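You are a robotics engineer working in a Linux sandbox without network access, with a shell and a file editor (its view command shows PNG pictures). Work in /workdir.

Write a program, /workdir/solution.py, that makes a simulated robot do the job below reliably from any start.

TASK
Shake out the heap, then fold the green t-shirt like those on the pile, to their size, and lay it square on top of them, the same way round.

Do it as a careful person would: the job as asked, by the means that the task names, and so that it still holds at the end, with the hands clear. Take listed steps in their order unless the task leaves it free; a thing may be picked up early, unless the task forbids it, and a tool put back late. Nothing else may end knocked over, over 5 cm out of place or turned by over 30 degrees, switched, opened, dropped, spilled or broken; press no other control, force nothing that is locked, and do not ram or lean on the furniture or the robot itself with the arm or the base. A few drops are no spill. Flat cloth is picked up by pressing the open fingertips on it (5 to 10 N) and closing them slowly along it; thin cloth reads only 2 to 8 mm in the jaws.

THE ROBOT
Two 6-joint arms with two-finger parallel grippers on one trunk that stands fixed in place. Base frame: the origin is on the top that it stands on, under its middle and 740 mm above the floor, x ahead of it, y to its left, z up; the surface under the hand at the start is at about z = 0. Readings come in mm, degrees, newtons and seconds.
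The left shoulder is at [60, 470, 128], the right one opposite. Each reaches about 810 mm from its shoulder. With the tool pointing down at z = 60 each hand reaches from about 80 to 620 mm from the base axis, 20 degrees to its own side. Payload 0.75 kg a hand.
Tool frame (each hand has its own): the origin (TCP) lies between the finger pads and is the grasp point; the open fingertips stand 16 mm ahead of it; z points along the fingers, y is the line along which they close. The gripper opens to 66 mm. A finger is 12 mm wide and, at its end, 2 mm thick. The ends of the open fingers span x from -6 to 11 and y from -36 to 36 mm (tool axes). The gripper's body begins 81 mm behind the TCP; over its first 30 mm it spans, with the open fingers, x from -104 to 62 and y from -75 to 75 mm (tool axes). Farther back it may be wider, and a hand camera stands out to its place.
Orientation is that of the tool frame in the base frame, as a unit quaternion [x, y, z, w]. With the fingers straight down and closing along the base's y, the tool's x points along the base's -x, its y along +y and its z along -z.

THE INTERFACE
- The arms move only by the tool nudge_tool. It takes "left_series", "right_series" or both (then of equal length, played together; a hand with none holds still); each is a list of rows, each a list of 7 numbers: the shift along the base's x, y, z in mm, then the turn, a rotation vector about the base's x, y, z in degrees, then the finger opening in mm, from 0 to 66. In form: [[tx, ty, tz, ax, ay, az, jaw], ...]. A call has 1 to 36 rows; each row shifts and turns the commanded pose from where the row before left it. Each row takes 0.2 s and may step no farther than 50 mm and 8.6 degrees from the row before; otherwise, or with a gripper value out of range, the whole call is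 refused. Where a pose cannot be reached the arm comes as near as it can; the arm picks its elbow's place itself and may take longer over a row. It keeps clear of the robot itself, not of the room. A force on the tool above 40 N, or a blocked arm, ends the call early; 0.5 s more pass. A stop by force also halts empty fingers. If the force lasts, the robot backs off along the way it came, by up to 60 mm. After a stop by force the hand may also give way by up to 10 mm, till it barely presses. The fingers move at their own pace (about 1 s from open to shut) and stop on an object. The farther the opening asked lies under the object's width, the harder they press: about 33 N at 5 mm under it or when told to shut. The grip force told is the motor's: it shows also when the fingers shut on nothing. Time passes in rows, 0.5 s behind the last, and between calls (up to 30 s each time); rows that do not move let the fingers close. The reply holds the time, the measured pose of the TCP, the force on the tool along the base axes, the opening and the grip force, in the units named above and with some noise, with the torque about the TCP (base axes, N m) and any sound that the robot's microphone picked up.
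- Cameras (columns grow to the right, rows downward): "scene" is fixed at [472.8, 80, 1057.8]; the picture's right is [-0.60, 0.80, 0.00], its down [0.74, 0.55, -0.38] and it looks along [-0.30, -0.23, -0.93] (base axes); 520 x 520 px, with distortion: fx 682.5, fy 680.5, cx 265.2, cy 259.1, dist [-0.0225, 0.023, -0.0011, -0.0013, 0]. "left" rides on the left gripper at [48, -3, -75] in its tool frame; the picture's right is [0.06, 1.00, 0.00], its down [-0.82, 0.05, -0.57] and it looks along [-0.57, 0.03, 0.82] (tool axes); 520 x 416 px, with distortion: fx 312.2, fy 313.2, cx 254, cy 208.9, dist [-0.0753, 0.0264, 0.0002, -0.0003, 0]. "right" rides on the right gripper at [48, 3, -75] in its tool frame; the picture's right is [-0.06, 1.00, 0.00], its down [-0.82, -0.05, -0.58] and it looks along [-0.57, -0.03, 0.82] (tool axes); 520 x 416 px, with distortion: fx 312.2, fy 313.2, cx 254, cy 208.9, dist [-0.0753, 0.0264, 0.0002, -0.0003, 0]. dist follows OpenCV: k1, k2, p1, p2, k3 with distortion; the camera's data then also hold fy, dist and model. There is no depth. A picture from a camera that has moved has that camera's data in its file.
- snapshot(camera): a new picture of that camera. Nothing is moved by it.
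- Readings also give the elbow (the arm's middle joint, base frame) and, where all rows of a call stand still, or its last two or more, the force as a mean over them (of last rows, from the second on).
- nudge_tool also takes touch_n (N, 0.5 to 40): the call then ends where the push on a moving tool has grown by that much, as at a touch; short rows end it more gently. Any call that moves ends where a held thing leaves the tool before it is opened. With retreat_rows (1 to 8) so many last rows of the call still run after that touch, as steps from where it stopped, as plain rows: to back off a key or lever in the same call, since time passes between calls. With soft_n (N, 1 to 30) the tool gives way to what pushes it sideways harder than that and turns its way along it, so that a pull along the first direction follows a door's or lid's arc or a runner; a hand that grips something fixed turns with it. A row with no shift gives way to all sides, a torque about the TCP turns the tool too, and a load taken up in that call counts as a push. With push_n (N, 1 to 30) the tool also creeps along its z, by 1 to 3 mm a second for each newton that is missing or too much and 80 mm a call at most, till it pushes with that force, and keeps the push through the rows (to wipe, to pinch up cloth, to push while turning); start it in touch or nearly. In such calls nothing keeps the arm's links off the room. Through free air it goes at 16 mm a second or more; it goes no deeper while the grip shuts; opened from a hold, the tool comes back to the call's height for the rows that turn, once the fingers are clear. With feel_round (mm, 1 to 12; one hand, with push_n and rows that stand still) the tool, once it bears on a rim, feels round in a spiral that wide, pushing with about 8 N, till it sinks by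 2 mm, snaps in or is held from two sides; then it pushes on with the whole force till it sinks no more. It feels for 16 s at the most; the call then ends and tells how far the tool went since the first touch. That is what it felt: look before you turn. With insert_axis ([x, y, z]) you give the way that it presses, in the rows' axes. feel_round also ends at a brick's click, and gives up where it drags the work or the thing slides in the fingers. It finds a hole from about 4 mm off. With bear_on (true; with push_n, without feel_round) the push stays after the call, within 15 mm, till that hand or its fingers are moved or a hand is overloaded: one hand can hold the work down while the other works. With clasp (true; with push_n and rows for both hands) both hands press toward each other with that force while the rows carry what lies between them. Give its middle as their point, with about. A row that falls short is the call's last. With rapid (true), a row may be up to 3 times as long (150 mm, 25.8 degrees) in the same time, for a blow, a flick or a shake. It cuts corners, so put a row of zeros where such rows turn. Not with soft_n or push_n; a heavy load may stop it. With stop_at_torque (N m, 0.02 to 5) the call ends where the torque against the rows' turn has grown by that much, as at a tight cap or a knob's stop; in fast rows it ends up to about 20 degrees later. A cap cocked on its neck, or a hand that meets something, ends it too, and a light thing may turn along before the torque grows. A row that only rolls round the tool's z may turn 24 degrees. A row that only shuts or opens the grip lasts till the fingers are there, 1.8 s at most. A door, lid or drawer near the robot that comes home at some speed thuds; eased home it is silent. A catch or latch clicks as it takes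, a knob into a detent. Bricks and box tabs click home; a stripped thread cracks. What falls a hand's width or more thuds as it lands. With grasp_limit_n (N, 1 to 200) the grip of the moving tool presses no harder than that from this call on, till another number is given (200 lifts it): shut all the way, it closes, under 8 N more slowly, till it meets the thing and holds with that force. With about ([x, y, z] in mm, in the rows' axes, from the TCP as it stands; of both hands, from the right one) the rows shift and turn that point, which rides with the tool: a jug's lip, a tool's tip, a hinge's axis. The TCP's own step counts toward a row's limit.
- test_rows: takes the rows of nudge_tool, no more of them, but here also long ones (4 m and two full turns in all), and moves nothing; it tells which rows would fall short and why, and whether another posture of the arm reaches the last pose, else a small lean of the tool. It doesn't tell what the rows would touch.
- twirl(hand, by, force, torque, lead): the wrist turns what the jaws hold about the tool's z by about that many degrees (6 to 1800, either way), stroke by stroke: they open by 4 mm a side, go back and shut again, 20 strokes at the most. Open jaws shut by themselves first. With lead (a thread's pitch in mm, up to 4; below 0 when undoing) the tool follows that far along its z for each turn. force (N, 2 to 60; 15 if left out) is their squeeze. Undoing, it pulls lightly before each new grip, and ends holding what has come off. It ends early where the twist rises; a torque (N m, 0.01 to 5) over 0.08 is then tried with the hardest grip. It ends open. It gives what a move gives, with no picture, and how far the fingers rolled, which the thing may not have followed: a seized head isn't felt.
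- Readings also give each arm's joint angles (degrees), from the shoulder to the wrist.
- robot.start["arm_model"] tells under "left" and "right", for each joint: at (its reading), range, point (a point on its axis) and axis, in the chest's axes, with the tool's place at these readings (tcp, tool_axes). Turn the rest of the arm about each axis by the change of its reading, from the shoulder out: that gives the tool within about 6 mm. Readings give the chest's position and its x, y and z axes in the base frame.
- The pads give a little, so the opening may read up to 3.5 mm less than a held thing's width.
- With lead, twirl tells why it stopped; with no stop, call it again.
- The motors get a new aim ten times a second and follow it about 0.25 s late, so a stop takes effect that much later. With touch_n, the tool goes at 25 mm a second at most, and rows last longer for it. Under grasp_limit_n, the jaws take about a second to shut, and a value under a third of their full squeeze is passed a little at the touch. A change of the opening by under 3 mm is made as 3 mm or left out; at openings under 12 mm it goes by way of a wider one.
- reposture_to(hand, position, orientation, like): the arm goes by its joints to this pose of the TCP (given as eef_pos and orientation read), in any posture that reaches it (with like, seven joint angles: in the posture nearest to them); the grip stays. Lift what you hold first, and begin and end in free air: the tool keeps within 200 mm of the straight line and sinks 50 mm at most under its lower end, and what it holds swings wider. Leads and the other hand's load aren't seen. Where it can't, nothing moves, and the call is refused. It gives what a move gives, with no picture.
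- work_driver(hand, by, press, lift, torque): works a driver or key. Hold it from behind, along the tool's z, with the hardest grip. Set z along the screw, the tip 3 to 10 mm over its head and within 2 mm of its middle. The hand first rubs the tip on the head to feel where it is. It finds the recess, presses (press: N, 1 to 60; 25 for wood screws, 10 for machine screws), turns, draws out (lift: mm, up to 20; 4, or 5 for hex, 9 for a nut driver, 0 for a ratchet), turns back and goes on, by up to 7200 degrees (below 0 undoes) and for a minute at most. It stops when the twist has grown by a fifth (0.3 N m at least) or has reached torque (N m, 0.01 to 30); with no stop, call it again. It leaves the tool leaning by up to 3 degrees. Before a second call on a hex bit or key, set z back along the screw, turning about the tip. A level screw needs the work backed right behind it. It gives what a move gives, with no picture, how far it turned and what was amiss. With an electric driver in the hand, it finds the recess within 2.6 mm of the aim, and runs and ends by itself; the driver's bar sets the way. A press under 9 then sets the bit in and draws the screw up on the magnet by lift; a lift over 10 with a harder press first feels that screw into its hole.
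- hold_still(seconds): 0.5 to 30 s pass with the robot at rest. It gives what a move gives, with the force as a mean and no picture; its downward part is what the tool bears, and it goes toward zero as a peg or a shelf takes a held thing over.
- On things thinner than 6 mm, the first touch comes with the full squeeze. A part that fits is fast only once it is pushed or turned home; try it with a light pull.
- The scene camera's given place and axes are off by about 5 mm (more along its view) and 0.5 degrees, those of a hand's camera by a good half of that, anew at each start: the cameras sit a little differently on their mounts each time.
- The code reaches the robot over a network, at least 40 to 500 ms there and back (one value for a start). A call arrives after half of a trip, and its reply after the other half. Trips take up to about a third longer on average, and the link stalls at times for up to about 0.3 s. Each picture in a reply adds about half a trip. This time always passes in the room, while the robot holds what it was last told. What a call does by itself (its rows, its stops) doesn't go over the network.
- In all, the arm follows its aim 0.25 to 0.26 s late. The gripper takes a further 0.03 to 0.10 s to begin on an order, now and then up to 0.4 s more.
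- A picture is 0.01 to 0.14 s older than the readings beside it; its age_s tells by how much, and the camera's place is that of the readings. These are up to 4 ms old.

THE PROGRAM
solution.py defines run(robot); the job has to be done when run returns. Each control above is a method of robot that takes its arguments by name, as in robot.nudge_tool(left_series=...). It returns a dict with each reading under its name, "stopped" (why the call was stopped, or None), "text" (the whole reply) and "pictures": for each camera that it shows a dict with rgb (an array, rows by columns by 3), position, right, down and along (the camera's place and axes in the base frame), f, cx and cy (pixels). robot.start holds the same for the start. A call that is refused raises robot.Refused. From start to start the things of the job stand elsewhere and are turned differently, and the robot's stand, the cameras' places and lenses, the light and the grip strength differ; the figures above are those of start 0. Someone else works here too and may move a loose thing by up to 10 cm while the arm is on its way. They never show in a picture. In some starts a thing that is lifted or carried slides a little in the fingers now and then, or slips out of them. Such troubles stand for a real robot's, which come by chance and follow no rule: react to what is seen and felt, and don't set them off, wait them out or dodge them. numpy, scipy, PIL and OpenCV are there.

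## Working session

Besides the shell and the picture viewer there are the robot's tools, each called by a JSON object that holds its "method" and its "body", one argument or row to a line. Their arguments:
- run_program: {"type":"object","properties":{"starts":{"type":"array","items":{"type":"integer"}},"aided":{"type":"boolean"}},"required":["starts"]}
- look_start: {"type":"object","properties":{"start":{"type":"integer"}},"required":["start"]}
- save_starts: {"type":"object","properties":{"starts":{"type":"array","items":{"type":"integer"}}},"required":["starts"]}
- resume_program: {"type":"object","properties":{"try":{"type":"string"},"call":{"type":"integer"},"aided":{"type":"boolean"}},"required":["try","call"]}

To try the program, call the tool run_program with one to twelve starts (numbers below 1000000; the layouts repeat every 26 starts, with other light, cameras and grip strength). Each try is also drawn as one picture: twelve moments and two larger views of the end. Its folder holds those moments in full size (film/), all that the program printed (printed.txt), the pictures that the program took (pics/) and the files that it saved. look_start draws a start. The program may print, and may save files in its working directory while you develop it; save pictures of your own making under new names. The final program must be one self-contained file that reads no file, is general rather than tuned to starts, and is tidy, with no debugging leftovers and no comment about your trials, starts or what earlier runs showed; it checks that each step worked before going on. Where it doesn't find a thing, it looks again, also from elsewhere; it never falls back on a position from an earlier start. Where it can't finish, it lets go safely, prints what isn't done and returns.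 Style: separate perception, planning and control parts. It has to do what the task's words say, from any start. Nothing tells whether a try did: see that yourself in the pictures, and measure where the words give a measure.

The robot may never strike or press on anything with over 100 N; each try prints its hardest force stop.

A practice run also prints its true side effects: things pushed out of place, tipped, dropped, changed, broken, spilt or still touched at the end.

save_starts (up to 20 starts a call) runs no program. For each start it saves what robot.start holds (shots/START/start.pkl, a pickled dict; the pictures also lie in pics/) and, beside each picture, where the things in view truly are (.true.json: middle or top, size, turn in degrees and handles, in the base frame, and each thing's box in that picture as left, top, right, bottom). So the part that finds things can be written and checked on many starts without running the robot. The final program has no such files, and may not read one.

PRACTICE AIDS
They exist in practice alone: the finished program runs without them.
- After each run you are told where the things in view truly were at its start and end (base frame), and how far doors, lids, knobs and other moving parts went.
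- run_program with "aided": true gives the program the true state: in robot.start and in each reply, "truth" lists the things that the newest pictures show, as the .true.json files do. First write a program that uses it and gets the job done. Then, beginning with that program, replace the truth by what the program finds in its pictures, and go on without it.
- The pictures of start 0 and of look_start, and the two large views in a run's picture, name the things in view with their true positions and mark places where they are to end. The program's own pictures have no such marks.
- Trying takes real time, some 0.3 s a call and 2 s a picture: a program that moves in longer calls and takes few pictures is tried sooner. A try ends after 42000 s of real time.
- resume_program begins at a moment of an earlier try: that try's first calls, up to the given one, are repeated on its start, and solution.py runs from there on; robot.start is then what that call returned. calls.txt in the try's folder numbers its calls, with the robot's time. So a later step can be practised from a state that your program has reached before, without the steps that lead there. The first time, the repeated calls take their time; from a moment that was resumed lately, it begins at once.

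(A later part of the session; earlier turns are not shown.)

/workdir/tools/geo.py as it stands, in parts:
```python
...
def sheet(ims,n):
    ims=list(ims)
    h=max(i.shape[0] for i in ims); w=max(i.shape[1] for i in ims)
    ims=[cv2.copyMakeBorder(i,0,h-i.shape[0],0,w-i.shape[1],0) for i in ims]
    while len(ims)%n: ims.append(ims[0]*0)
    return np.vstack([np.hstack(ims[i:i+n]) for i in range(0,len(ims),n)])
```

```bash
cd /workdir; ls tools; cat tools/make.py tools/ed.py
```

```text
all.py
build.py
crop.py
ed.py
ends.py
f1.py
fake.py
fake2.py
fin.py
geo.py
hand.py
lib.py
looks.py
make.py
o2.py
overview.py
pics.py
piles.py
ptest.py
score.py
seq.py
story.py
sw.py
tcol.py
theap.py
toff.py
tops.py
tops2.py
tper.py
ts.py
tsee.py
tstack.py
widths.py
"""make.py final | make.py [start='python statements' ...] : builds solution.py (with logging unless final)"""
import sys,pickle,glob
src=''.join(open(f).read() for f in sorted(glob.glob('/workdir/src/?_*.py')))
if sys.argv[1:]!=['final']:
    K={}
    for a in sys.argv[1:]:
        s,v=a.split('=',1); p=pickle.load(open(f'/workdir/shots/{s}/start.pkl','rb'))['pictures']
        K[round(float(p['left']['f']*7+p['scene']['f']+3*p['scene']['position'][0]),1)]=v
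    assert len(K)==len(sys.argv)-1
    src+=''.join(open(f).read() for f in glob.glob('/workdir/src/exp.py'))+open('/workdir/src/dev.py').read()+f'_KEYS={K!r}\n'; print([int(a.split('=')[0]) for a in sys.argv[1:]])
open('/workdir/solution.py','w').write(src)
def sub(f,a,b):
    f='/workdir/src/'+f; s=open(f).read(); assert s.count(a)==1,(f,s.count(a),a[:60]); open(f,'w').write(s.replace(a,b))
def cut(f,a,b,new=''):
    f='/workdir/src/'+f; s=open(f).read(); i=s.index(a); j=s.index(b,i+1) if b else len(s); open(f,'w').write(s[:i]+new+s[j:])
```

```bash
cd /workdir/tools && cat score.py tops2.py story.py all.py crop.py f1.py; python score.py 021; ls ../runs | tail -14; ls ../runs/021_start0
```

```text
"""score.py run [all]: true corners of the shirt in the frame of the pile's top shirt, at each look at the pile"""
import sys,glob,re,json,numpy as np
for d in sorted(glob.glob(f'/workdir/runs/{sys.argv[1]}_*'),key=lambda d:int(re.search(r'start(\d+)',d)[1])):
    t=open(d+'/log.txt').read(); M=list(re.finditer(r'TOP #\d+ pile \((\[.*?\]), (-?[\d.]+)\)\n.*own (\[.*\]) neck (\[.*?\]) open ([\d.]+) top ([\d.]+) corners (\[.*\]) sides (.*)\n\s*seen (.*)',t))
    for m in M if len(sys.argv)>2 else M[:1]+M[1:][-1:]:
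        c=np.array(eval(m[1])); a=np.radians(float(m[2])); R=np.array([[np.cos(a),np.sin(a)],[-np.sin(a),np.cos(a)]]); L=lambda s:np.round((np.array(eval(s))[...,:2]-c)@R.T).astype(int).tolist()
        K=sorted(L(m[7]),key=lambda p:(p[0]>-20,p[1]))
        print(' '.join(map(str,(d.split('start')[1],K,'hem',L(m[3])[:2],'neck',L(m[4]),'top',m[6][:-2],m[9]))).replace(', ',','))
"""tops2.py N scale run [starts]: the pictures of the pile's top"""
import sys,glob,re,cv2
from geo import sheet
ims=[]
for d in ([f'/workdir/runs/{sys.argv[3]}_start{s}' for s in sys.argv[4:]] or sorted(glob.glob(f'/workdir/runs/{sys.argv[3]}_*'),key=lambda d:int(re.search(r'start(\d+)',d)[1]))):
    for f in sorted(glob.glob(d+'/top_*.png')):
        im=cv2.resize(cv2.imread(f),None,fx=float(sys.argv[2]),fy=float(sys.argv[2]),interpolation=cv2.INTER_AREA); cv2.putText(im,d.split('start')[1]+'/'+f[-5],(3,14),0,.5,(0,0,255),1); ims.append(im)
cv2.imwrite('/workdir/view/b.png',sheet(ims,int(sys.argv[1])))
"""story.py run [starts]: one line per start with the ops and setbacks"""
import sys,glob,re
run=sys.argv[1]
for d in ([f'/workdir/runs/{run}_start{s}' for s in sys.argv[2:]] or sorted(glob.glob(f'/workdir/runs/{run}_start*'),key=lambda d:int(re.findall(r'start(\d+)',d)[0]))):
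    o=[]
    for l in open(d+'/log.txt'):
        if l.startswith('STEP'): o.append(l.split()[1].replace('hang_by_','').replace('fold_','').replace('_side','').replace('_by_corner','').replace('_pile',''))
        if 'SETBACK' in l: o.append('!['+l.split(':',1)[1].strip()[:62]+']')
        if 'Error' in l: o.append(l.strip())
    print(d.split('start')[1],' '.join(o))
"""all.py N mm run first starts...: the looks (scene pictures) of each start from the first on, packed"""
import sys,glob
from geo import *
n=int(sys.argv[1]); mm=float(sys.argv[2]); run=sys.argv[3]; sl=slice(*[int(x) if x else None for x in sys.argv[4].split(':')]); ims=[]
for st in sys.argv[5:]:
    prev=None
    for f in sorted(glob.glob(f'/workdir/runs/{run}_start{st}/pics/*scene.png'))[sl]:
        im=topdown(loadpic(f),z=4,xr=(20,560),yr=(-200,350) if int(st)%26 in(1,7,8,15,19,21) else (-360,190),mm=mm,grid=False)
        g=im[...,1].astype(int)>im[...,2]*1.2
        if prev is not None and (g^prev).mean()<.004: continue
        prev=g; cv2.putText(im,'%s %s'%(st,f.split('/')[-1][:3]),(3,14),0,0.5,(0,0,255),1); ims.append(im)
cv2.imwrite('/workdir/view/a.png',sheet(ims,n))
"""crop.py N mm run start:pic ...: rectified pictures of the workplace with a grid"""
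import sys,glob
from geo import *
n=int(sys.argv[1]); mm=float(sys.argv[2]); run=sys.argv[3]; ims=[]
for a in sys.argv[4:]:
    st,ks=a.split(':')
    for k in ks.split(','):
        f=sorted(glob.glob(f'/workdir/runs/{run}_start{st}/pics/{int(k):03d}_*.png'))[-1]
        im=topdown(loadpic(f),z=4,xr=(30,540),yr=(-200,340) if int(st)%26 in(1,7,8,15,19,21) else (-350,190),mm=mm)
        cv2.putText(im,'%s %s'%(st,k),(23,28),0,0.5,(0,0,255),1); ims.append(im)
cv2.imwrite('/workdir/view/a.png',sheet(ims,n))
"""f1.py run starts: tent-laid shirt with planned first fold line, half-folded shirt, strip (collar up)"""
from looks import *
ims=[]
for st in sys.argv[2:]:
    d=f'/workdir/runs/{sys.argv[1]}_start{st}'; pile,L=looks(d,6); ang=0 if pile.along[0]>0 else 180
    L=[x for x in L if x[1].star is not None][-3:]
    for i,(k,c) in enumerate(L):
        f=Frame(c.star,ang if i==0 else -90); mm=1.25
        A,B=np.meshgrid(np.arange(120,-350 if i else -260,-mm)[:270 if 0 else None],np.arange(250 if i<2 else 130,-250 if i==0 else -120,-mm),indexing='ij')
        from geo import project
        p=loadpic(glob.glob(d+f'/pics/{k}_scene.png')[0]); P=f.world(np.dstack([A,B])); uv=project(p,np.dstack([P,A*0+6])).astype(np.float32)
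        im=cv2.remap(p['rgb'][:,:,::-1].copy(),uv[...,0],uv[...,1],cv2.INTER_CUBIC); im=cv2.convertScaleAbs(im,alpha=1.35)
        for b in(0,-91,91): x=int((B[0,0]-b)/mm); im[::6,x]=(0,0,255)
        im=cv2.copyMakeBorder(im,0,376-im.shape[0],0,0,0); cv2.putText(im,st,(3,14),0,.5,(0,0,255),1)
        if i==0: row=[]
        row.append(im)
    ims.append(np.hstack(row))
cv2.imwrite('/workdir/view/a.png',sheet(ims,2))
0 [[-127,-97],[-141,76],[72,-74],[57,92]] hem [[31,74],[20,-39]] neck [64,13] top 94 over [-8,14] [31,9] fill 0.89 star [6,6]
0 [[-129,-95],[-141,78],[72,-76],[55,92]] hem [[35,69],[20,-39]] neck [65,12] top 94 over [-10,8] [35,11] fill 0.90 star [-1,4]
1 [[-112,-101],[-89,84],[96,-99],[40,90]] hem [[45,64],[61,-95]] neck [75,-54] top 105 over [-9,1] [10,28] fill 0.90 star [16,-41]
1 [[-112,-100],[-89,84],[96,-97],[40,91]] hem [[44,66],[61,-94]] neck [76,-52] top 105 over [-9,0] [12,29] fill 0.90 star [13,-44]
3 [[-119,-99],[-126,89],[70,-106],[74,102]] hem [[51,84],[47,-65]] neck [78,19] top 87 over [-4,15] [23,17] fill 0.87 star [10,8]
3 [[-120,-98],[-124,90],[66,-106],[74,101]] hem [[52,81],[47,-61]] neck [79,16] top 88 over [-6,8] [25,16] fill 0.88 star [8,2]
6 [[-112,-98],[-125,89],[62,-112],[112,88]] hem [[45,103],[5,-75]] neck [103,34] top 92 over [5,19] [18,30] fill 0.85 star [31,32]
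6 [[-112,-100],[-125,90],[60,-110],[112,88]] hem [[47,102],[5,-75]] neck [102,34] top 91 over [-5,27] [32,12] fill 0.88 star [19,46]
8 [[-136,-78],[-144,111],[30,-126],[63,110]] hem [[33,95],[8,-76]] neck [79,10] top 78 over [-8,24] [28,19] fill 0.85 star [4,8]
8 [[-137,-77],[-144,113],[28,-129],[62,113]] hem [[31,96],[8,-69]] neck [78,12] top 78 over [-13,23] [42,26] fill 0.82 star [-9,14]
16 [[-117,-99],[-135,92],[69,-102],[68,113]] hem [[54,65],[60,-88]] neck [82,26] top 86 over [-7,22] [23,27] fill 0.84 star [15,22]
16 [[-116,-100],[-133,93],[68,-98],[67,109]] hem [[57,56],[60,-83]] neck [81,24] top 89 over [-10,17] [29,12] fill 0.88 star [9,20]
19 [[-109,-73],[-102,91],[71,-126],[63,108]] hem [[63,51],[9,-97]] neck [78,17] top 103 over [-8,13] [14,23] fill 0.86 star None
19 [[-111,-74],[-108,92],[66,-124],[65,104]] hem [[66,45],[8,-95]] neck [88,12] top 103 over [-8,21] [16,6] fill 0.88 star None
25 [[-107,-98],[-112,74],[70,-113],[80,95]] hem [[79,41],[32,-96]] neck [93,6] top 89 over [-9,4] [7,23] fill 0.84 star [24,6]
25 [[-107,-100],[-113,76],[69,-111],[79,94]] hem [[79,42],[31,-95]] neck [93,6] top 88 over [-10,9] [10,19] fill 0.84 star [22,13]
41 [[-127,-87],[-121,103],[63,-105],[75,108]] hem [[45,55],[22,-79]] neck [81,13] top 86 over [-12,19] [27,26] fill 0.87 star [15,11]
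41 [[-127,-88],[-121,103],[64,-104],[70,108]] hem [[45,53],[22,-78]] neck [81,14] top 88 over [-11,13] [26,30] fill 0.86 star [13,7]
020_start7
020_start9
021_start0
021_start1
021_start10
021_start13
021_start16
021_start19
021_start22
021_start25
021_start3
021_start41
021_start6
021_start8
calls.txt
film
film.png
log.txt
look_012.png
look_012g.png
look_012m.png
look_029.png
look_029g.png
look_029m.png
look_044.png
look_044g.png
look_044m.png
look_064.png
look_064m.png
look_079.png
look_079g.png
look_079m.png
pics
printed.txt
solution.py
top_1.png
top_2.png
top_3.png
```

```bash
cd /workdir && cat runs/021_start0/log.txt | cut -c1-220
```

```text
VARIANT pass
PILE #8 ([367, 306], -166.6, [218, 181], 'star', [27, 4], 0) true ([375, 288], -170.0)
PILE close [380, 293] -166.6 true ([375, 288], -170.0)
LOOK #12 centre [238, -203] area 29984 print 0 star None diag 242
     tee own [[330, -173, 1], [260, -194, 1], [187, -102, 1], [320, -257, 1]] neck [167, -183, 5] open 0.2 top 111.0 corners [[361, -224], [186, -83], [148, -165], [340, -277]] sides [57, 225, 90, 222]
STEP hang_by_sleeves
PLAN_HANG ([225, -82], 180.0, 0)
  plan cost 12.6 cpu 1.4 ('l', [179, -118, -82, 0, 11], [225, 139, -90, 0, 11]) ('r', [315, -271, -49, 0, -11], [225, -303, -90, -24, -22])
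  offset #15 [179, -118] [-12, -6] exp [0, 0] agree 0.86 [167, -183, 5]
  offset #16 [315, -271] [-8, -3] exp [0, 0] agree 0.99 [167, -183, 5]
settle #18 t33.2 w110 | l [187,-109,5] c[193,-111,10,-82,0,11] F[-2,10,1] w38.0 | r [320,-271,10] c[325,-268,10,-49,0,-11] F[-2,-1,0] w38.0
press #21 t36.5 w222 | l [188,-113,5] c[193,-111,10,-82,0,11] F[-3,10,7] w38.0 | r [324,-268,2] c[325,-268,10,-49,0,-11] F[-1,-1,11] w38.4
  shut #22 t38.6 w302 | l [192,-116,4] c[193,-111,10,-82,0,11] F[-1,5,9] w3.4 | r [325,-267,1] c[325,-268,10,-49,0,-11] F[-1,0,12] w3.4
carry #23 t41.9 w419 | l [288,130,385] c[287,139,398,-90,12,22] F[3,-6,5] w3.4 | r [288,-301,385] c[286,-303,395,-90,0,-22] F[1,2,0] w3.4
shake #24 t44.5 w505 | l [289,134,390] c[287,139,398,-90,12,22] F[-4,4,-6] w3.4 | r [292,-306,389] c[286,-303,395,-90,0,-22] F[-4,-2,-6] w3.4
carry #25 t50.0 w697 | l [221,137,12] c[225,139,17,-90,0,11] F[0,0,2] w3.4 | r [216,-306,11] c[225,-303,14,-90,-24,-22] F[-4,0,0] w3.0
let_go #27 t57.7 w897 | l [213,153,74] c[218,152,90,-90,0,11] F[-1,0,-3] w15.6 | r [207,-315,79] c[214,-314,87,-90,-24,-22] F[-1,1,-3] w15.2
LOOK #29 centre [231, -93] area 71676 print 1312 star [180, -97] diag 478
     tee own [[356, -223, 2], [333, 84, 2], [225, 143, 15], [229, -296, 18]] neck [134, -72, 2] open 0.5 top 38.0 corners [[356, -223], [333, 84], [215, 156], [223, -319]] sides [164, 308, 138, 475]
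STEP fold_first_side
PLAN_HANG ([144, -88], 180.0, 0)
  plan cost 27.4 cpu 2.1 ('r', [156, 12, 1, 0, 0], [126, -273, 90, -36, 0]) ('l', [310, 14, 4, 0, -33], [126, 97, 75, 0, -33])
  plan cost 37.4 cpu 1.8 ('r', [156, 12, 1, 0, 11], [151, -273, 90, 24, 22]) ('l', [310, 14, 4, 0, -22], [151, 97, 75, 0, -22])
  plan cost 44.0 cpu 1.9 ('r', [156, 12, 1, 0, 0], [101, -273, 90, -24, -11]) ('l', [310, 14, 4, 0, -33], [101, 97, 75, 12, -33])
  offset #32 [156, 12] [-24, 15] exp [-8, -3] agree 0.78 [134, -72, 2]
  offset #33 [310, 14] [-14, -4] exp [-12, -6] agree 0.98 [134, -72, 2]
settle #35 t75.4 w1005 | r [176,-2,8] c[184,-4,10,1,0,0] F[-1,3,12] w40.3 | l [327,17,1] c[328,20,9,4,0,-33] F[-1,1,4] w39.9
press #36 t76.5 w1057 | r [176,-2,8] c[184,-4,10,1,0,0] F[-1,1,11] w40.3 | l [327,18,1] c[328,20,9,4,0,-33] F[8,-7,10] w39.5
  shut #37 t78.9 w1167 | r [179,-1,7] c[184,-4,10,1,0,0] F[1,5,9] w4.2 | l [327,19,0] c[328,20,9,4,0,-33] F[6,-5,12] w3.4
carry #38 t83.0 w1353 | r [288,-268,394] c[285,-273,400,90,-12,0] F[3,5,6] w3.4 | l [286,94,382] c[285,97,394,75,-24,-33] F[-3,4,-6] w3.4
shake #39 t84.6 w1412 | l [285,94,384] c[285,97,394,75,-24,-33] F[-3,4,-6] w3.4 | r [285,-271,393] c[285,-273,400,90,-12,0] F[-4,-3,-8] w3.4
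carry #40 t89.7 w1588 | r [142,-271,17] c[144,-273,17,90,-24,0] F[0,1,2] w3.4 | l [146,96,8] c[144,97,11,75,0,-33] F[1,-1,4] w3.4
let_go #42 t92.8 w1687 | r [123,-292,84] c[122,-287,90,90,-48,0] F[1,0,-3] w15.2 | l [121,116,69] c[124,112,84,75,0,-33] F[0,-1,-4] w15.6
STEP fold_second_side
LOOK #44 centre [250, -110] area 109888 print 4776 star [201, -246] diag 475
     tee own [[373, 116, 2], [187, 116, 2], [237, -215, 10], [440, -205, 13]] neck [204, -302, 2] open 0.74 top 31.0 corners [[449, -211], [373, 116], [125, 111], [121, -289]] sides [337, 336, 248, 400]
PLAN_TUCK [1, 0]
  plan cost 6.3 cpu 0.9 ('l', [302, 84, -92, 0, 0], [320, 87, -92, -12, 0]) ('r', [292, -288, 88, 0, -11], [310, -292, 88, 24, -11])
  plan cost inf cpu 0.0
  offset #47 [302, 84] [-13, -10] exp [-13, -5] agree 1.00 [204, -302, 2]
  offset #48 [292, -288] [-11, -4] exp [-16, 6] agree 1.00 [204, -302, 2]
settle #50 t105.2 w1746 | l [314,93,3] c[318,97,10,-92,0,0] F[2,-3,4] w39.9 | r [303,-283,9] c[303,-281,10,88,0,-11] F[1,0,2] w39.9
press #51 t106.3 w1782 | l [314,92,3] c[318,97,10,-92,0,0] F[0,0,6] w39.5 | r [304,-283,4] c[303,-281,10,88,0,-11] F[1,0,8] w39.9
  shut #52 t112.0 w1986 | l [319,92,3] c[318,97,10,-92,0,0] F[0,0,9] w3.8 | r [305,-282,4] c[303,-281,10,88,0,-11] F[2,0,8] w4.6
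carry #53 t115.8 w2100 | l [267,98,35] c[270,98,41,-92,-12,0] F[-4,4,0] w3.8 | r [252,-286,42] c[258,-285,43,88,24,-11] F[-4,-2,0] w4.2
carry #54 t116.9 w2131 | l [313,95,13] c[318,97,20,-92,-12,0] F[-5,4,0] w3.8 | r [301,-288,13] c[309,-286,16,88,24,-11] F[-4,-3,0] w4.2
let_go #56 t120.1 w2191 | l [322,109,74] c[328,109,93,-92,-12,0] F[0,-1,-3] w16.0 | r [308,-296,78] c[315,-295,89,88,24,-11] F[-1,0,-3] w16.3
STEP stack
PILE #60 ([385, 280], -167.5, [225, 184], 'star', [27, 1], 0) true ([375, 288], -170.0)
PILE close [379, 289] -167.5 true ([375, 288], -170.0)
LOOK #64 centre [220, -106] area 77276 print 4988 star [216, -250] diag 456
     tee own [[284, 121, 2], [190, 115, 1], [257, -213, 7], [194, -199, 12]] neck [225, -308, 2] open 0.54 top 25.0 corners [[334, 115], [136, 113], [139, -297], [305, -306]] sides [422, 198, 410, 166]
CROSS [221, -95] 88.9 [44, -54] box [436, 193] star [-155, 2]
PLAN_STACKING ([221, -95], 88.9, 0) [44, -54] ([379, 289], -167.5, [225, 184])
  plan cost inf cpu 0.0
  plan cost inf cpu 0.0
PLAN_STACKING ([221, -95], 88.9, 0) [44, -54] ([380, 281], -176.5, [225, 184])
  plan cost inf cpu 0.0
  plan cost inf cpu 0.0
PLAN_STACKING ([221, -95], 88.9, 0) [44, -54] ([382, 266], -181.0, [225, 184])
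  plan cost inf cpu 0.0
  plan cost inf cpu 0.0
PLAN_STACKING ([221, -95], 88.9, 0) [44, -54] ([382, 251], -185.5, [225, 184])
  plan cost 64.2 cpu 2.2 ('l', [177, -94, -1, 0, 11], [498, 288, -95, -12, 11]) ('r', [275, -96, -1, 0, -33], [488, 183, -95, 24, -66])
  plan cost inf cpu 0.0
STEP push_pile
PLAN_PUSH ([379, 289], -167.5, [225, 184]) 60 -18
  plan cost 2.3 cpu 0.2 ('l', [391, 441, -77, 0, 11], [441, 365, -95, 0, 11])
settle #67 t142.5 w2234 | l [390,440,8] c[391,442,10,-77,0,11] F[0,0,3] w50.2
press #69 t144.8 w2239 | l [391,440,1] c[391,442,10,-77,0,11] F[-6,2,16] w49.0
PILE #75 ([387, 232], 178.8, [223, 184], 'star', [28, 1], 0) true ([378, 240], 177.0)
PILE close [384, 240] 178.8 true ([378, 240], 177.0)
LOOK #79 centre [220, -106] area 77288 print 4988 star [216, -250] diag 456
     tee own [[284, 121, 2], [190, 115, 1], [257, -213, 7], [194, -199, 12]] neck [225, -308, 2] open 0.54 top 25.0 corners [[334, 115], [136, 113], [139, -297], [305, -306]] sides [422, 198, 410, 166]
CROSS [221, -97] 88.9 [44, -54] box [437, 193] star [-153, 2]
PLAN_STACKING ([221, -97], 88.9, 0) [44, -54] ([384, 240], 178.8, [223, 184])
  plan cost 61.5 cpu 2.3 ('l', [177, -96, -1, 0, 11], [497, 286, -91, -12, 11]) ('r', [275, -98, -1, 0, -33], [495, 180, -91, 36, -66])
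  plan cost inf cpu 0.0
PLAN_STACKING ([221, -97], 88.9, 0) [44, -54] ([384, 240], 178.8, [223, 184])
  plan cost 61.5 cpu 2.3 ('l', [177, -96, -1, 0, 11], [497, 286, -91, -12, 11]) ('r', [275, -98, -1, 0, -33], [495, 180, -91, 36, -66])
  plan cost inf cpu 0.0
  offset #82 [152, -95] [-7, -3] exp [-13, -6] agree 0.98 [225, -308, 2]
  offset #83 [300, -98] [-13, -2] exp [-11, -3] agree 1.00 [225, -308, 2]
settle #84 t176.8 w2326 | l [180,-94,11] c[182,-93,13,-1,0,11] F[0,-1,3] w65.7 | r [293,-97,11] c[292,-96,12,-1,0,-33] F[1,0,4] w65.7
press #86 t179.0 w2384 | l [180,-96,9] c[182,-93,13,-1,0,11] F[-1,-1,8] w65.7 | r [293,-98,10] c[292,-96,12,-1,0,-33] F[6,3,10] w65.7
  shut #87 t181.7 w2482 | l [182,-97,9] c[182,-93,13,-1,0,11] F[-1,4,8] w6.5 | r [292,-97,8] c[292,-96,12,-1,0,-33] F[1,2,9] w6.5
carry #88 t187.6 w2674 | l [254,286,321] c[250,291,329,-91,-12,11] F[3,-3,3] w6.1 | r [245,185,307] c[248,185,329,-91,24,-55] F[-3,-10,-5] w6.5
carry #89 t188.5 w2706 | l [253,293,299] c[250,296,306,-91,-12,11] F[3,-3,3] w6.1 | r [249,188,304] c[255,184,321,-91,24,-55] F[1,5,3] w6.5
carry #90 t189.4 w2740 | l [253,293,298] c[251,294,306,-91,-12,11] F[0,0,1] w6.1 | r [253,188,287] c[258,181,315,-91,24,-55] F[3,12,4] w6.5
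carry #91 t191.2 w2797 | l [333,288,197] c[338,291,204,-91,-12,11] F[-4,0,-2] w6.1 | r [338,177,211] c[343,177,224,-91,24,-55] F[0,2,2] w6.5
carry #92 t193.1 w2868 | l [459,285,87] c[464,290,96,-91,-12,11] F[-7,1,-1] w6.1 | r [453,180,80] c[462,180,102,-91,24,-66] F[-7,-7,2] w6.5
carry #93 t194.0 w2905 | l [483,288,73] c[487,291,83,-91,-12,11] F[-8,0,-1] w6.1 | r [479,184,76] c[488,180,95,-91,24,-66] F[-8,-8,2] w6.5
let_go #95 t202.5 w3137 | l [486,293,133] c[488,297,156,-91,-12,11] F[2,0,-4] w18.2 | r [490,172,131] c[495,167,168,-91,36,-66] F[8,9,-3] w18.2
TOP #97 pile ([378, 240], 177.0)
     tee own [[343, 168, 57], [360, 280, 57], [385, 237, 66], [391, 256, 80]] neck [313, 230, 51] open 0.27 top 94.0 corners [[515, 157], [510, 330], [310, 318], [316, 151]] sides [199, 173, 200, 167]
     seen over [-8, 14] [31, 9] fill 0.89 star [6, 6]
STEP pat
PLAN_PAT ([384, 240], 178.8, [223, 184]) [45, 92] [0, -1]
  plan cost 0.4 cpu 0.2 ('l', [337, 99, -91, 0, 11], [337, 111, -91, 0, 11])
settle #101 t215.3 w3223 | l [337,140,32] c[341,144,46,-91,0,11] F[3,-4,-2] w65.7
TOP #104 pile ([380, 245], 175.0)
     tee own [[341, 178, 57], [363, 285, 57], [387, 241, 66], [394, 260, 80]] neck [315, 236, 51] open 0.27 top 94.0 corners [[514, 157], [515, 330], [314, 324], [319, 157]] sides [195, 173, 201, 167]
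     seen over [-8, 3] [31, 11] fill 0.91 star [3, 0]
STEP pat
PLAN_PAT ([384, 240], 178.8, [223, 184]) [45, -92] [0, 1]
  plan cost 0.5 cpu 0.2 ('l', [342, 383, -91, 0, -11], [342, 371, -91, 0, -11])
settle #108 t229.2 w3296 | l [341,342,38] c[343,338,46,-91,0,-11] F[-5,4,2] w66.1
TOP #111 pile ([383, 241], 178.0)
     tee own [[346, 173, 57], [364, 281, 57], [390, 238, 66], [396, 257, 80]] neck [318, 231, 51] open 0.27 top 94.0 corners [[521, 158], [515, 331], [314, 319], [325, 151]] sides [196, 173, 201, 168]
     seen over [-10, 8] [35, 11] fill 0.90 star [-1, 4]
STEP push_pile
PLAN_PUSH ([384, 240], 178.8, [223, 184]) -49 14
  plan cost 2.0 cpu 0.2 ('l', [423, 93, -91, 0, -11], [451, 160, -77, 0, -11])
settle #115 t242.0 w3340 | l [423,89,2] c[424,95,10,-91,0,-11] F[5,-8,8] w49.8
press #116 t243.1 w3342 | l [423,89,2] c[424,95,10,-91,0,-11] F[4,-8,8] w49.8
END #120 pile ([380, 297], -169.0)
     tee own [[360, 222, 57], [353, 331, 57], [388, 296, 66], [389, 316, 80]] neck [320, 272, 51] open 0.27 top 94.0 corners [[533, 249], [487, 416], [295, 356], [344, 196]] sides [196, 173, 201, 167]
```

```bash
cd /workdir/tools && python - <<'E'
import cv2,glob,re
from geo import sheet
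ims=[]
for s in (0,3,6,16,25,41,1,8,19):
    im=cv2.imread(f'../runs/021_start{s}/top_1.png'); cv2.putText(im,str(s),(3,14),0,.5,(0,0,255),1); ims.append(im)
cv2.imwrite('../view/b.png',sheet(ims,3))
E
```

```text
(no output)
```

View /workdir/view/b.png

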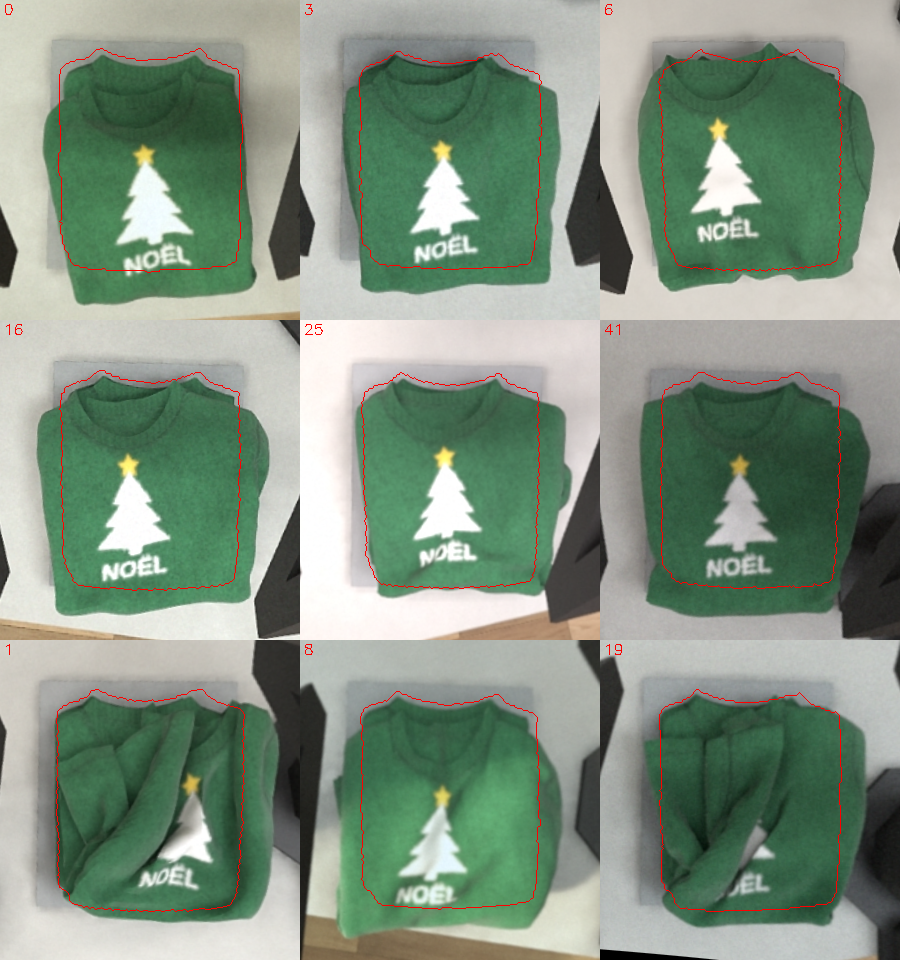

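View /workdir/runs/021_start3/film.png

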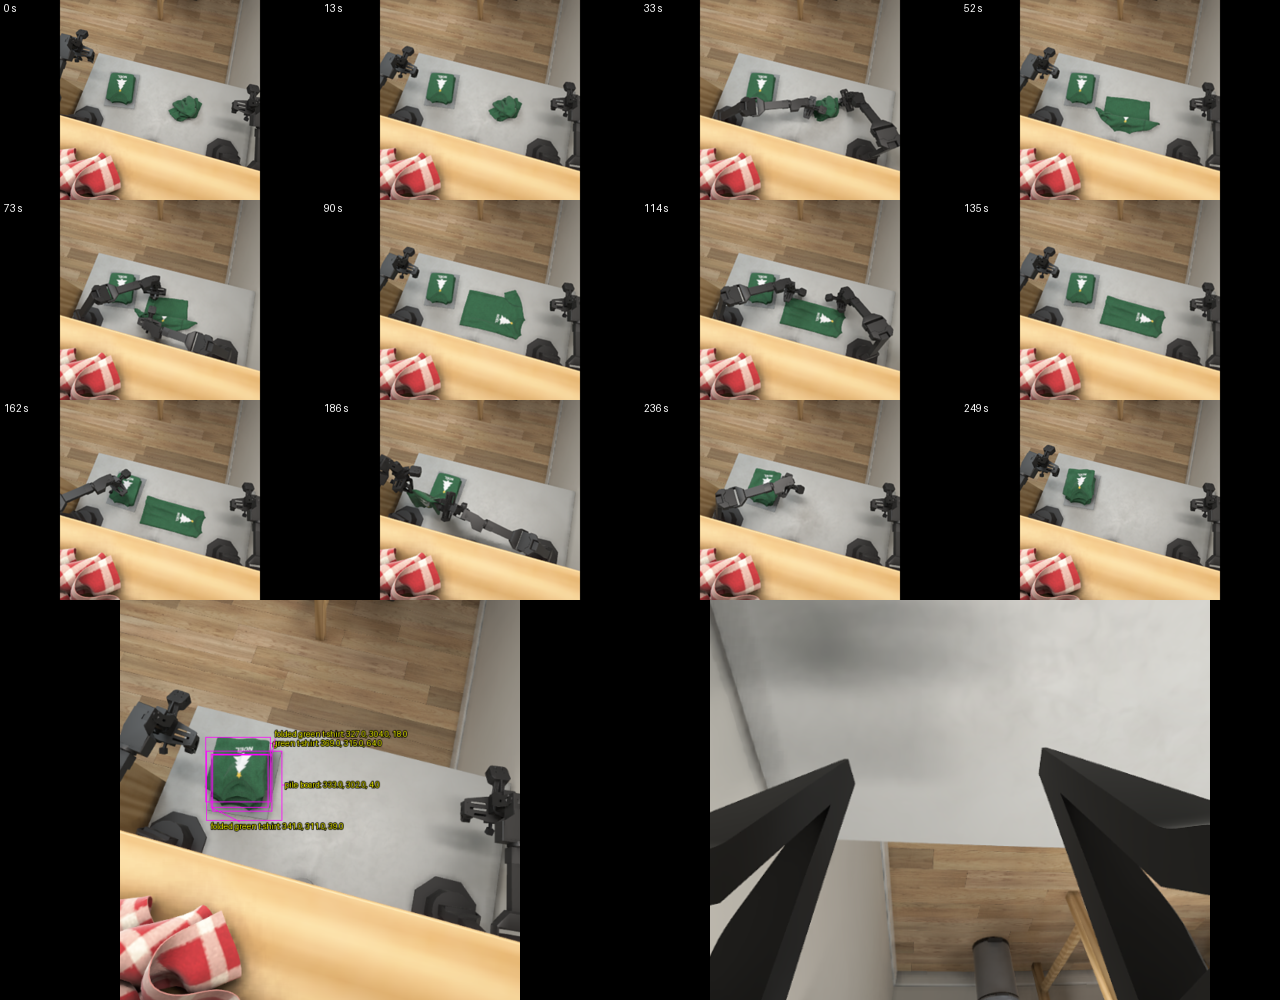

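```bash
cd /workdir && for s in 1 19 8 41; do echo == $s; awk '/^CROSS/{buf=""} {buf=buf"\n"$0} /^TOP/{print buf; exit}' runs/021_start$s/log.txt | grep -E "CROSS|PLAN_ST|carry|shut|let_go" | uniq | cut -c1-190; grep -m1 "PILE close" runs/021_start$s/log.txt; done
```

```text
== 1
CROSS [259, 156] 91.7 [44, -55] box [427, 197] star [-153, 4]
PLAN_STACKING ([259, 156], 91.7, 0) [44, -55] ([92, -251], -10.1, [223, 189])
  shut #81 t173.5 w2815 | r [239,146,9] c[228,140,12,32,0,33] F[-1,-7,10] w6.8 | l [331,158,7] c[332,156,12,2,0,-22] F[-2,2,9] w7.9
carry #82 t179.4 w2984 | r [223,-316,326] c[217,-322,329,110,12,11] F[3,3,3] w3.6 | l [236,-217,308] c[236,-217,327,80,-48,-55] F[-2,10,-4] w7.2
carry #83 t180.2 w3003 | r [213,-322,300] c[208,-327,302,110,12,11] F[3,2,3] w3.6 | l [236,-219,294] c[232,-216,317,80,-48,-55] F[3,-8,2] w7.2
carry #84 t181.1 w3022 | r [213,-322,298] c[208,-325,300,110,12,11] F[3,2,3] w3.6 | l [233,-219,287] c[229,-213,321,80,-48,-55] F[4,-13,3] w7.2
carry #85 t183.3 w3076 | r [128,-305,198] c[124,-309,198,110,24,-11] F[2,5,3] w3.6 | l [141,-196,212] c[144,-196,224,35,-48,-55] F[-1,-3,1] w7.2
carry #86 t185.1 w3138 | r [13,-282,89] c[7,-289,89,110,-12,-22] F[0,6,3] w3.6 | l [32,-176,88] c[33,-179,100,35,-24,-55] F[-2,3,1] w7.6
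carry #87 t186.1 w3180 | r [-7,-285,72] c[-17,-288,74,110,-12,-22] F[4,1,1] w3.6 | l [13,-177,75] c[9,-179,84,35,-12,-55] F[0,3,1] w7.6
let_go #89 t189.0 w3254 | r [-19,-298,140] c[-25,-299,147,110,-12,-22] F[0,0,-4] w15.5 | l [-8,-159,143] c[-5,-161,157,35,12,-55] F[-2,11,-1] w19.4
PILE close [93, -251] -11.1 true ([80, -240], -10.0)
== 19
CROSS [272, 154] 93.0 [44, -38] box [434, 187] star [-152, -5]
PLAN_STACKING ([272, 154], 93.0, 0) [44, -38] ([130, -236], -1.5, [222, 182])
  shut #68 t164.8 w2598 | r [206,158,12] c[206,153,12,18,0,33] F[-2,-2,10] w7.4 | l [302,146,4] c[304,145,12,3,0,-22] F[0,1,9] w7.0
carry #69 t170.8 w2790 | r [270,-280,320] c[265,-287,331,103,12,11] F[2,3,1] w6.7 | l [270,-195,302] c[267,-197,325,73,-48,-55] F[-4,9,-4] w6.6
carry #70 t171.9 w2820 | r [260,-288,303] c[256,-294,312,103,12,11] F[4,5,3] w6.7 | l [263,-200,302] c[261,-200,318,73,-48,-55] F[2,-4,2] w6.6
carry #71 t173.0 w2850 | r [261,-288,301] c[258,-294,310,103,12,11] F[3,4,2] w6.7 | l [263,-200,284] c[261,-197,311,73,-48,-55] F[3,-11,3] w6.6
carry #72 t175.2 w2912 | r [173,-282,200] c[172,-291,207,103,12,-11] F[3,12,3] w6.7 | l [180,-192,207] c[176,-192,220,43,-60,-66] F[1,-8,1] w6.6
carry #73 t177.3 w2990 | r [57,-283,95] c[55,-291,99,103,-24,-22] F[-2,8,2] w6.6 | l [65,-191,90] c[55,-192,98,43,-36,-66] F[0,-4,2] w6.7
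carry #74 t178.6 w3048 | r [35,-283,76] c[31,-289,80,103,-24,-22] F[1,6,2] w6.6 | l [43,-191,69] c[25,-193,78,43,-24,-66] F[1,2,3] w6.7
let_go #76 t181.9 w3142 | r [26,-303,143] c[20,-304,153,103,-24,-22] F[0,0,-3] w18.6 | l [12,-175,124] c[11,-177,151,43,-12,-66] F[2,-9,-2] w18.7
PILE close [130, -236] -1.3 true ([133, -251], -1.0)
== 8
CROSS [263, 153] 90.6 [59, -52] box [439, 198] star [-147, -16]
PLAN_STACKING ([263, 153], 90.6, 0) [59, -52] ([25, -205], 3.9, [217, 180])
  shut #68 t159.3 w2529 | r [207,157,7] c[199,154,12,31,0,22] F[-1,-2,10] w4.8 | l [319,156,12] c[323,159,11,-179,0,44] F[5,-6,12] w6.2
carry #69 t165.2 w2727 | r [171,-253,325] c[168,-258,328,124,12,11] F[3,5,3] w4.6 | l [158,-138,316] c[160,-140,332,-101,0,55] F[-2,8,-4] w5.8
carry #70 t166.4 w2762 | r [164,-261,298] c[160,-263,300,124,12,0] F[2,4,3] w4.6 | l [156,-141,302] c[157,-141,317,-101,-12,55] F[-4,8,-4] w5.8
carry #71 t167.4 w2792 | r [163,-259,297] c[159,-260,300,124,12,0] F[3,2,2] w4.6 | l [156,-140,302] c[157,-140,317,-101,-12,55] F[-3,7,-4] w5.8
carry #72 t169.3 w2846 | r [79,-265,197] c[74,-266,197,124,12,-22] F[0,4,2] w4.6 | l [72,-144,198] c[71,-146,213,-101,-48,44] F[-3,8,-2] w5.5
carry #73 t171.4 w2915 | r [-41,-271,89] c[-45,-272,88,124,0,-22] F[0,2,2] w4.6 | l [-47,-155,97] c[-50,-156,107,-101,-60,33] F[0,-1,2] w5.5
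carry #74 t172.5 w2967 | r [-61,-275,72] c[-68,-274,72,124,0,-22] F[1,0,2] w4.6 | l [-62,-159,74] c[-75,-156,86,-101,-48,33] F[4,-8,3] w5.5
let_go #76 t176.5 w3128 | r [-69,-290,136] c[-74,-288,145,124,0,-22] F[1,1,-3] w16.6 | l [-86,-143,128] c[-86,-143,159,-101,-60,22] F[0,-1,-5] w17.5
PILE close [26, -206] 3.2 true ([32, -204], 8.0)
== 41
CROSS [259, 124] 91.9 [65, -60] box [436, 205] star [-146, -11]
PLAN_STACKING ([259, 124], 91.9, 0) [65, -60] ([166, -264], -4.9, [216, 181])
  shut #79 t202.2 w2526 | l [321,128,9] c[318,127,12,2,0,-22] F[3,-1,10] w7.3 | r [191,130,5] c[188,124,12,17,0,22] F[0,-3,9] w6.6
carry #80 t208.6 w2704 | l [313,-213,309] c[309,-212,329,70,-60,-44] F[-4,14,-5] w6.6 | r [298,-339,319] c[298,-344,326,100,12,22] F[-4,0,-4] w5.0
carry #81 t209.8 w2742 | l [310,-217,284] c[302,-211,319,70,-60,-44] F[5,-17,3] w6.6 | r [297,-342,295] c[294,-349,303,100,12,22] F[5,1,2] w5.0
carry #82 t211.0 w2779 | l [306,-211,297] c[298,-206,329,70,-60,-44] F[6,-15,2] w6.6 | r [295,-343,295] c[291,-351,303,100,12,22] F[4,2,2] w5.0
carry #83 t212.9 w2841 | l [218,-200,195] c[211,-199,226,70,-36,-44] F[3,-14,1] w6.6 | r [206,-341,197] c[205,-344,201,100,24,22] F[4,1,1] w5.0
carry #84 t215.2 w2918 | l [98,-190,110] c[94,-193,119,70,-12,-44] F[1,-3,2] w6.6 | r [93,-324,88] c[89,-330,89,100,48,22] F[0,0,2] w5.0
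carry #85 t216.7 w2979 | l [75,-189,73] c[75,-196,83,70,0,-44] F[0,10,2] w6.6 | r [65,-325,71] c[63,-330,72,100,48,22] F[4,1,0] w5.0
let_go #87 t220.2 w3092 | l [64,-175,121] c[60,-180,156,70,0,-44] F[0,0,-3] w18.8 | r [45,-338,141] c[49,-344,145,100,60,22] F[0,1,-3] w16.8
PILE close [166, -264] -4.8 true ([167, -267], -4.0)
```

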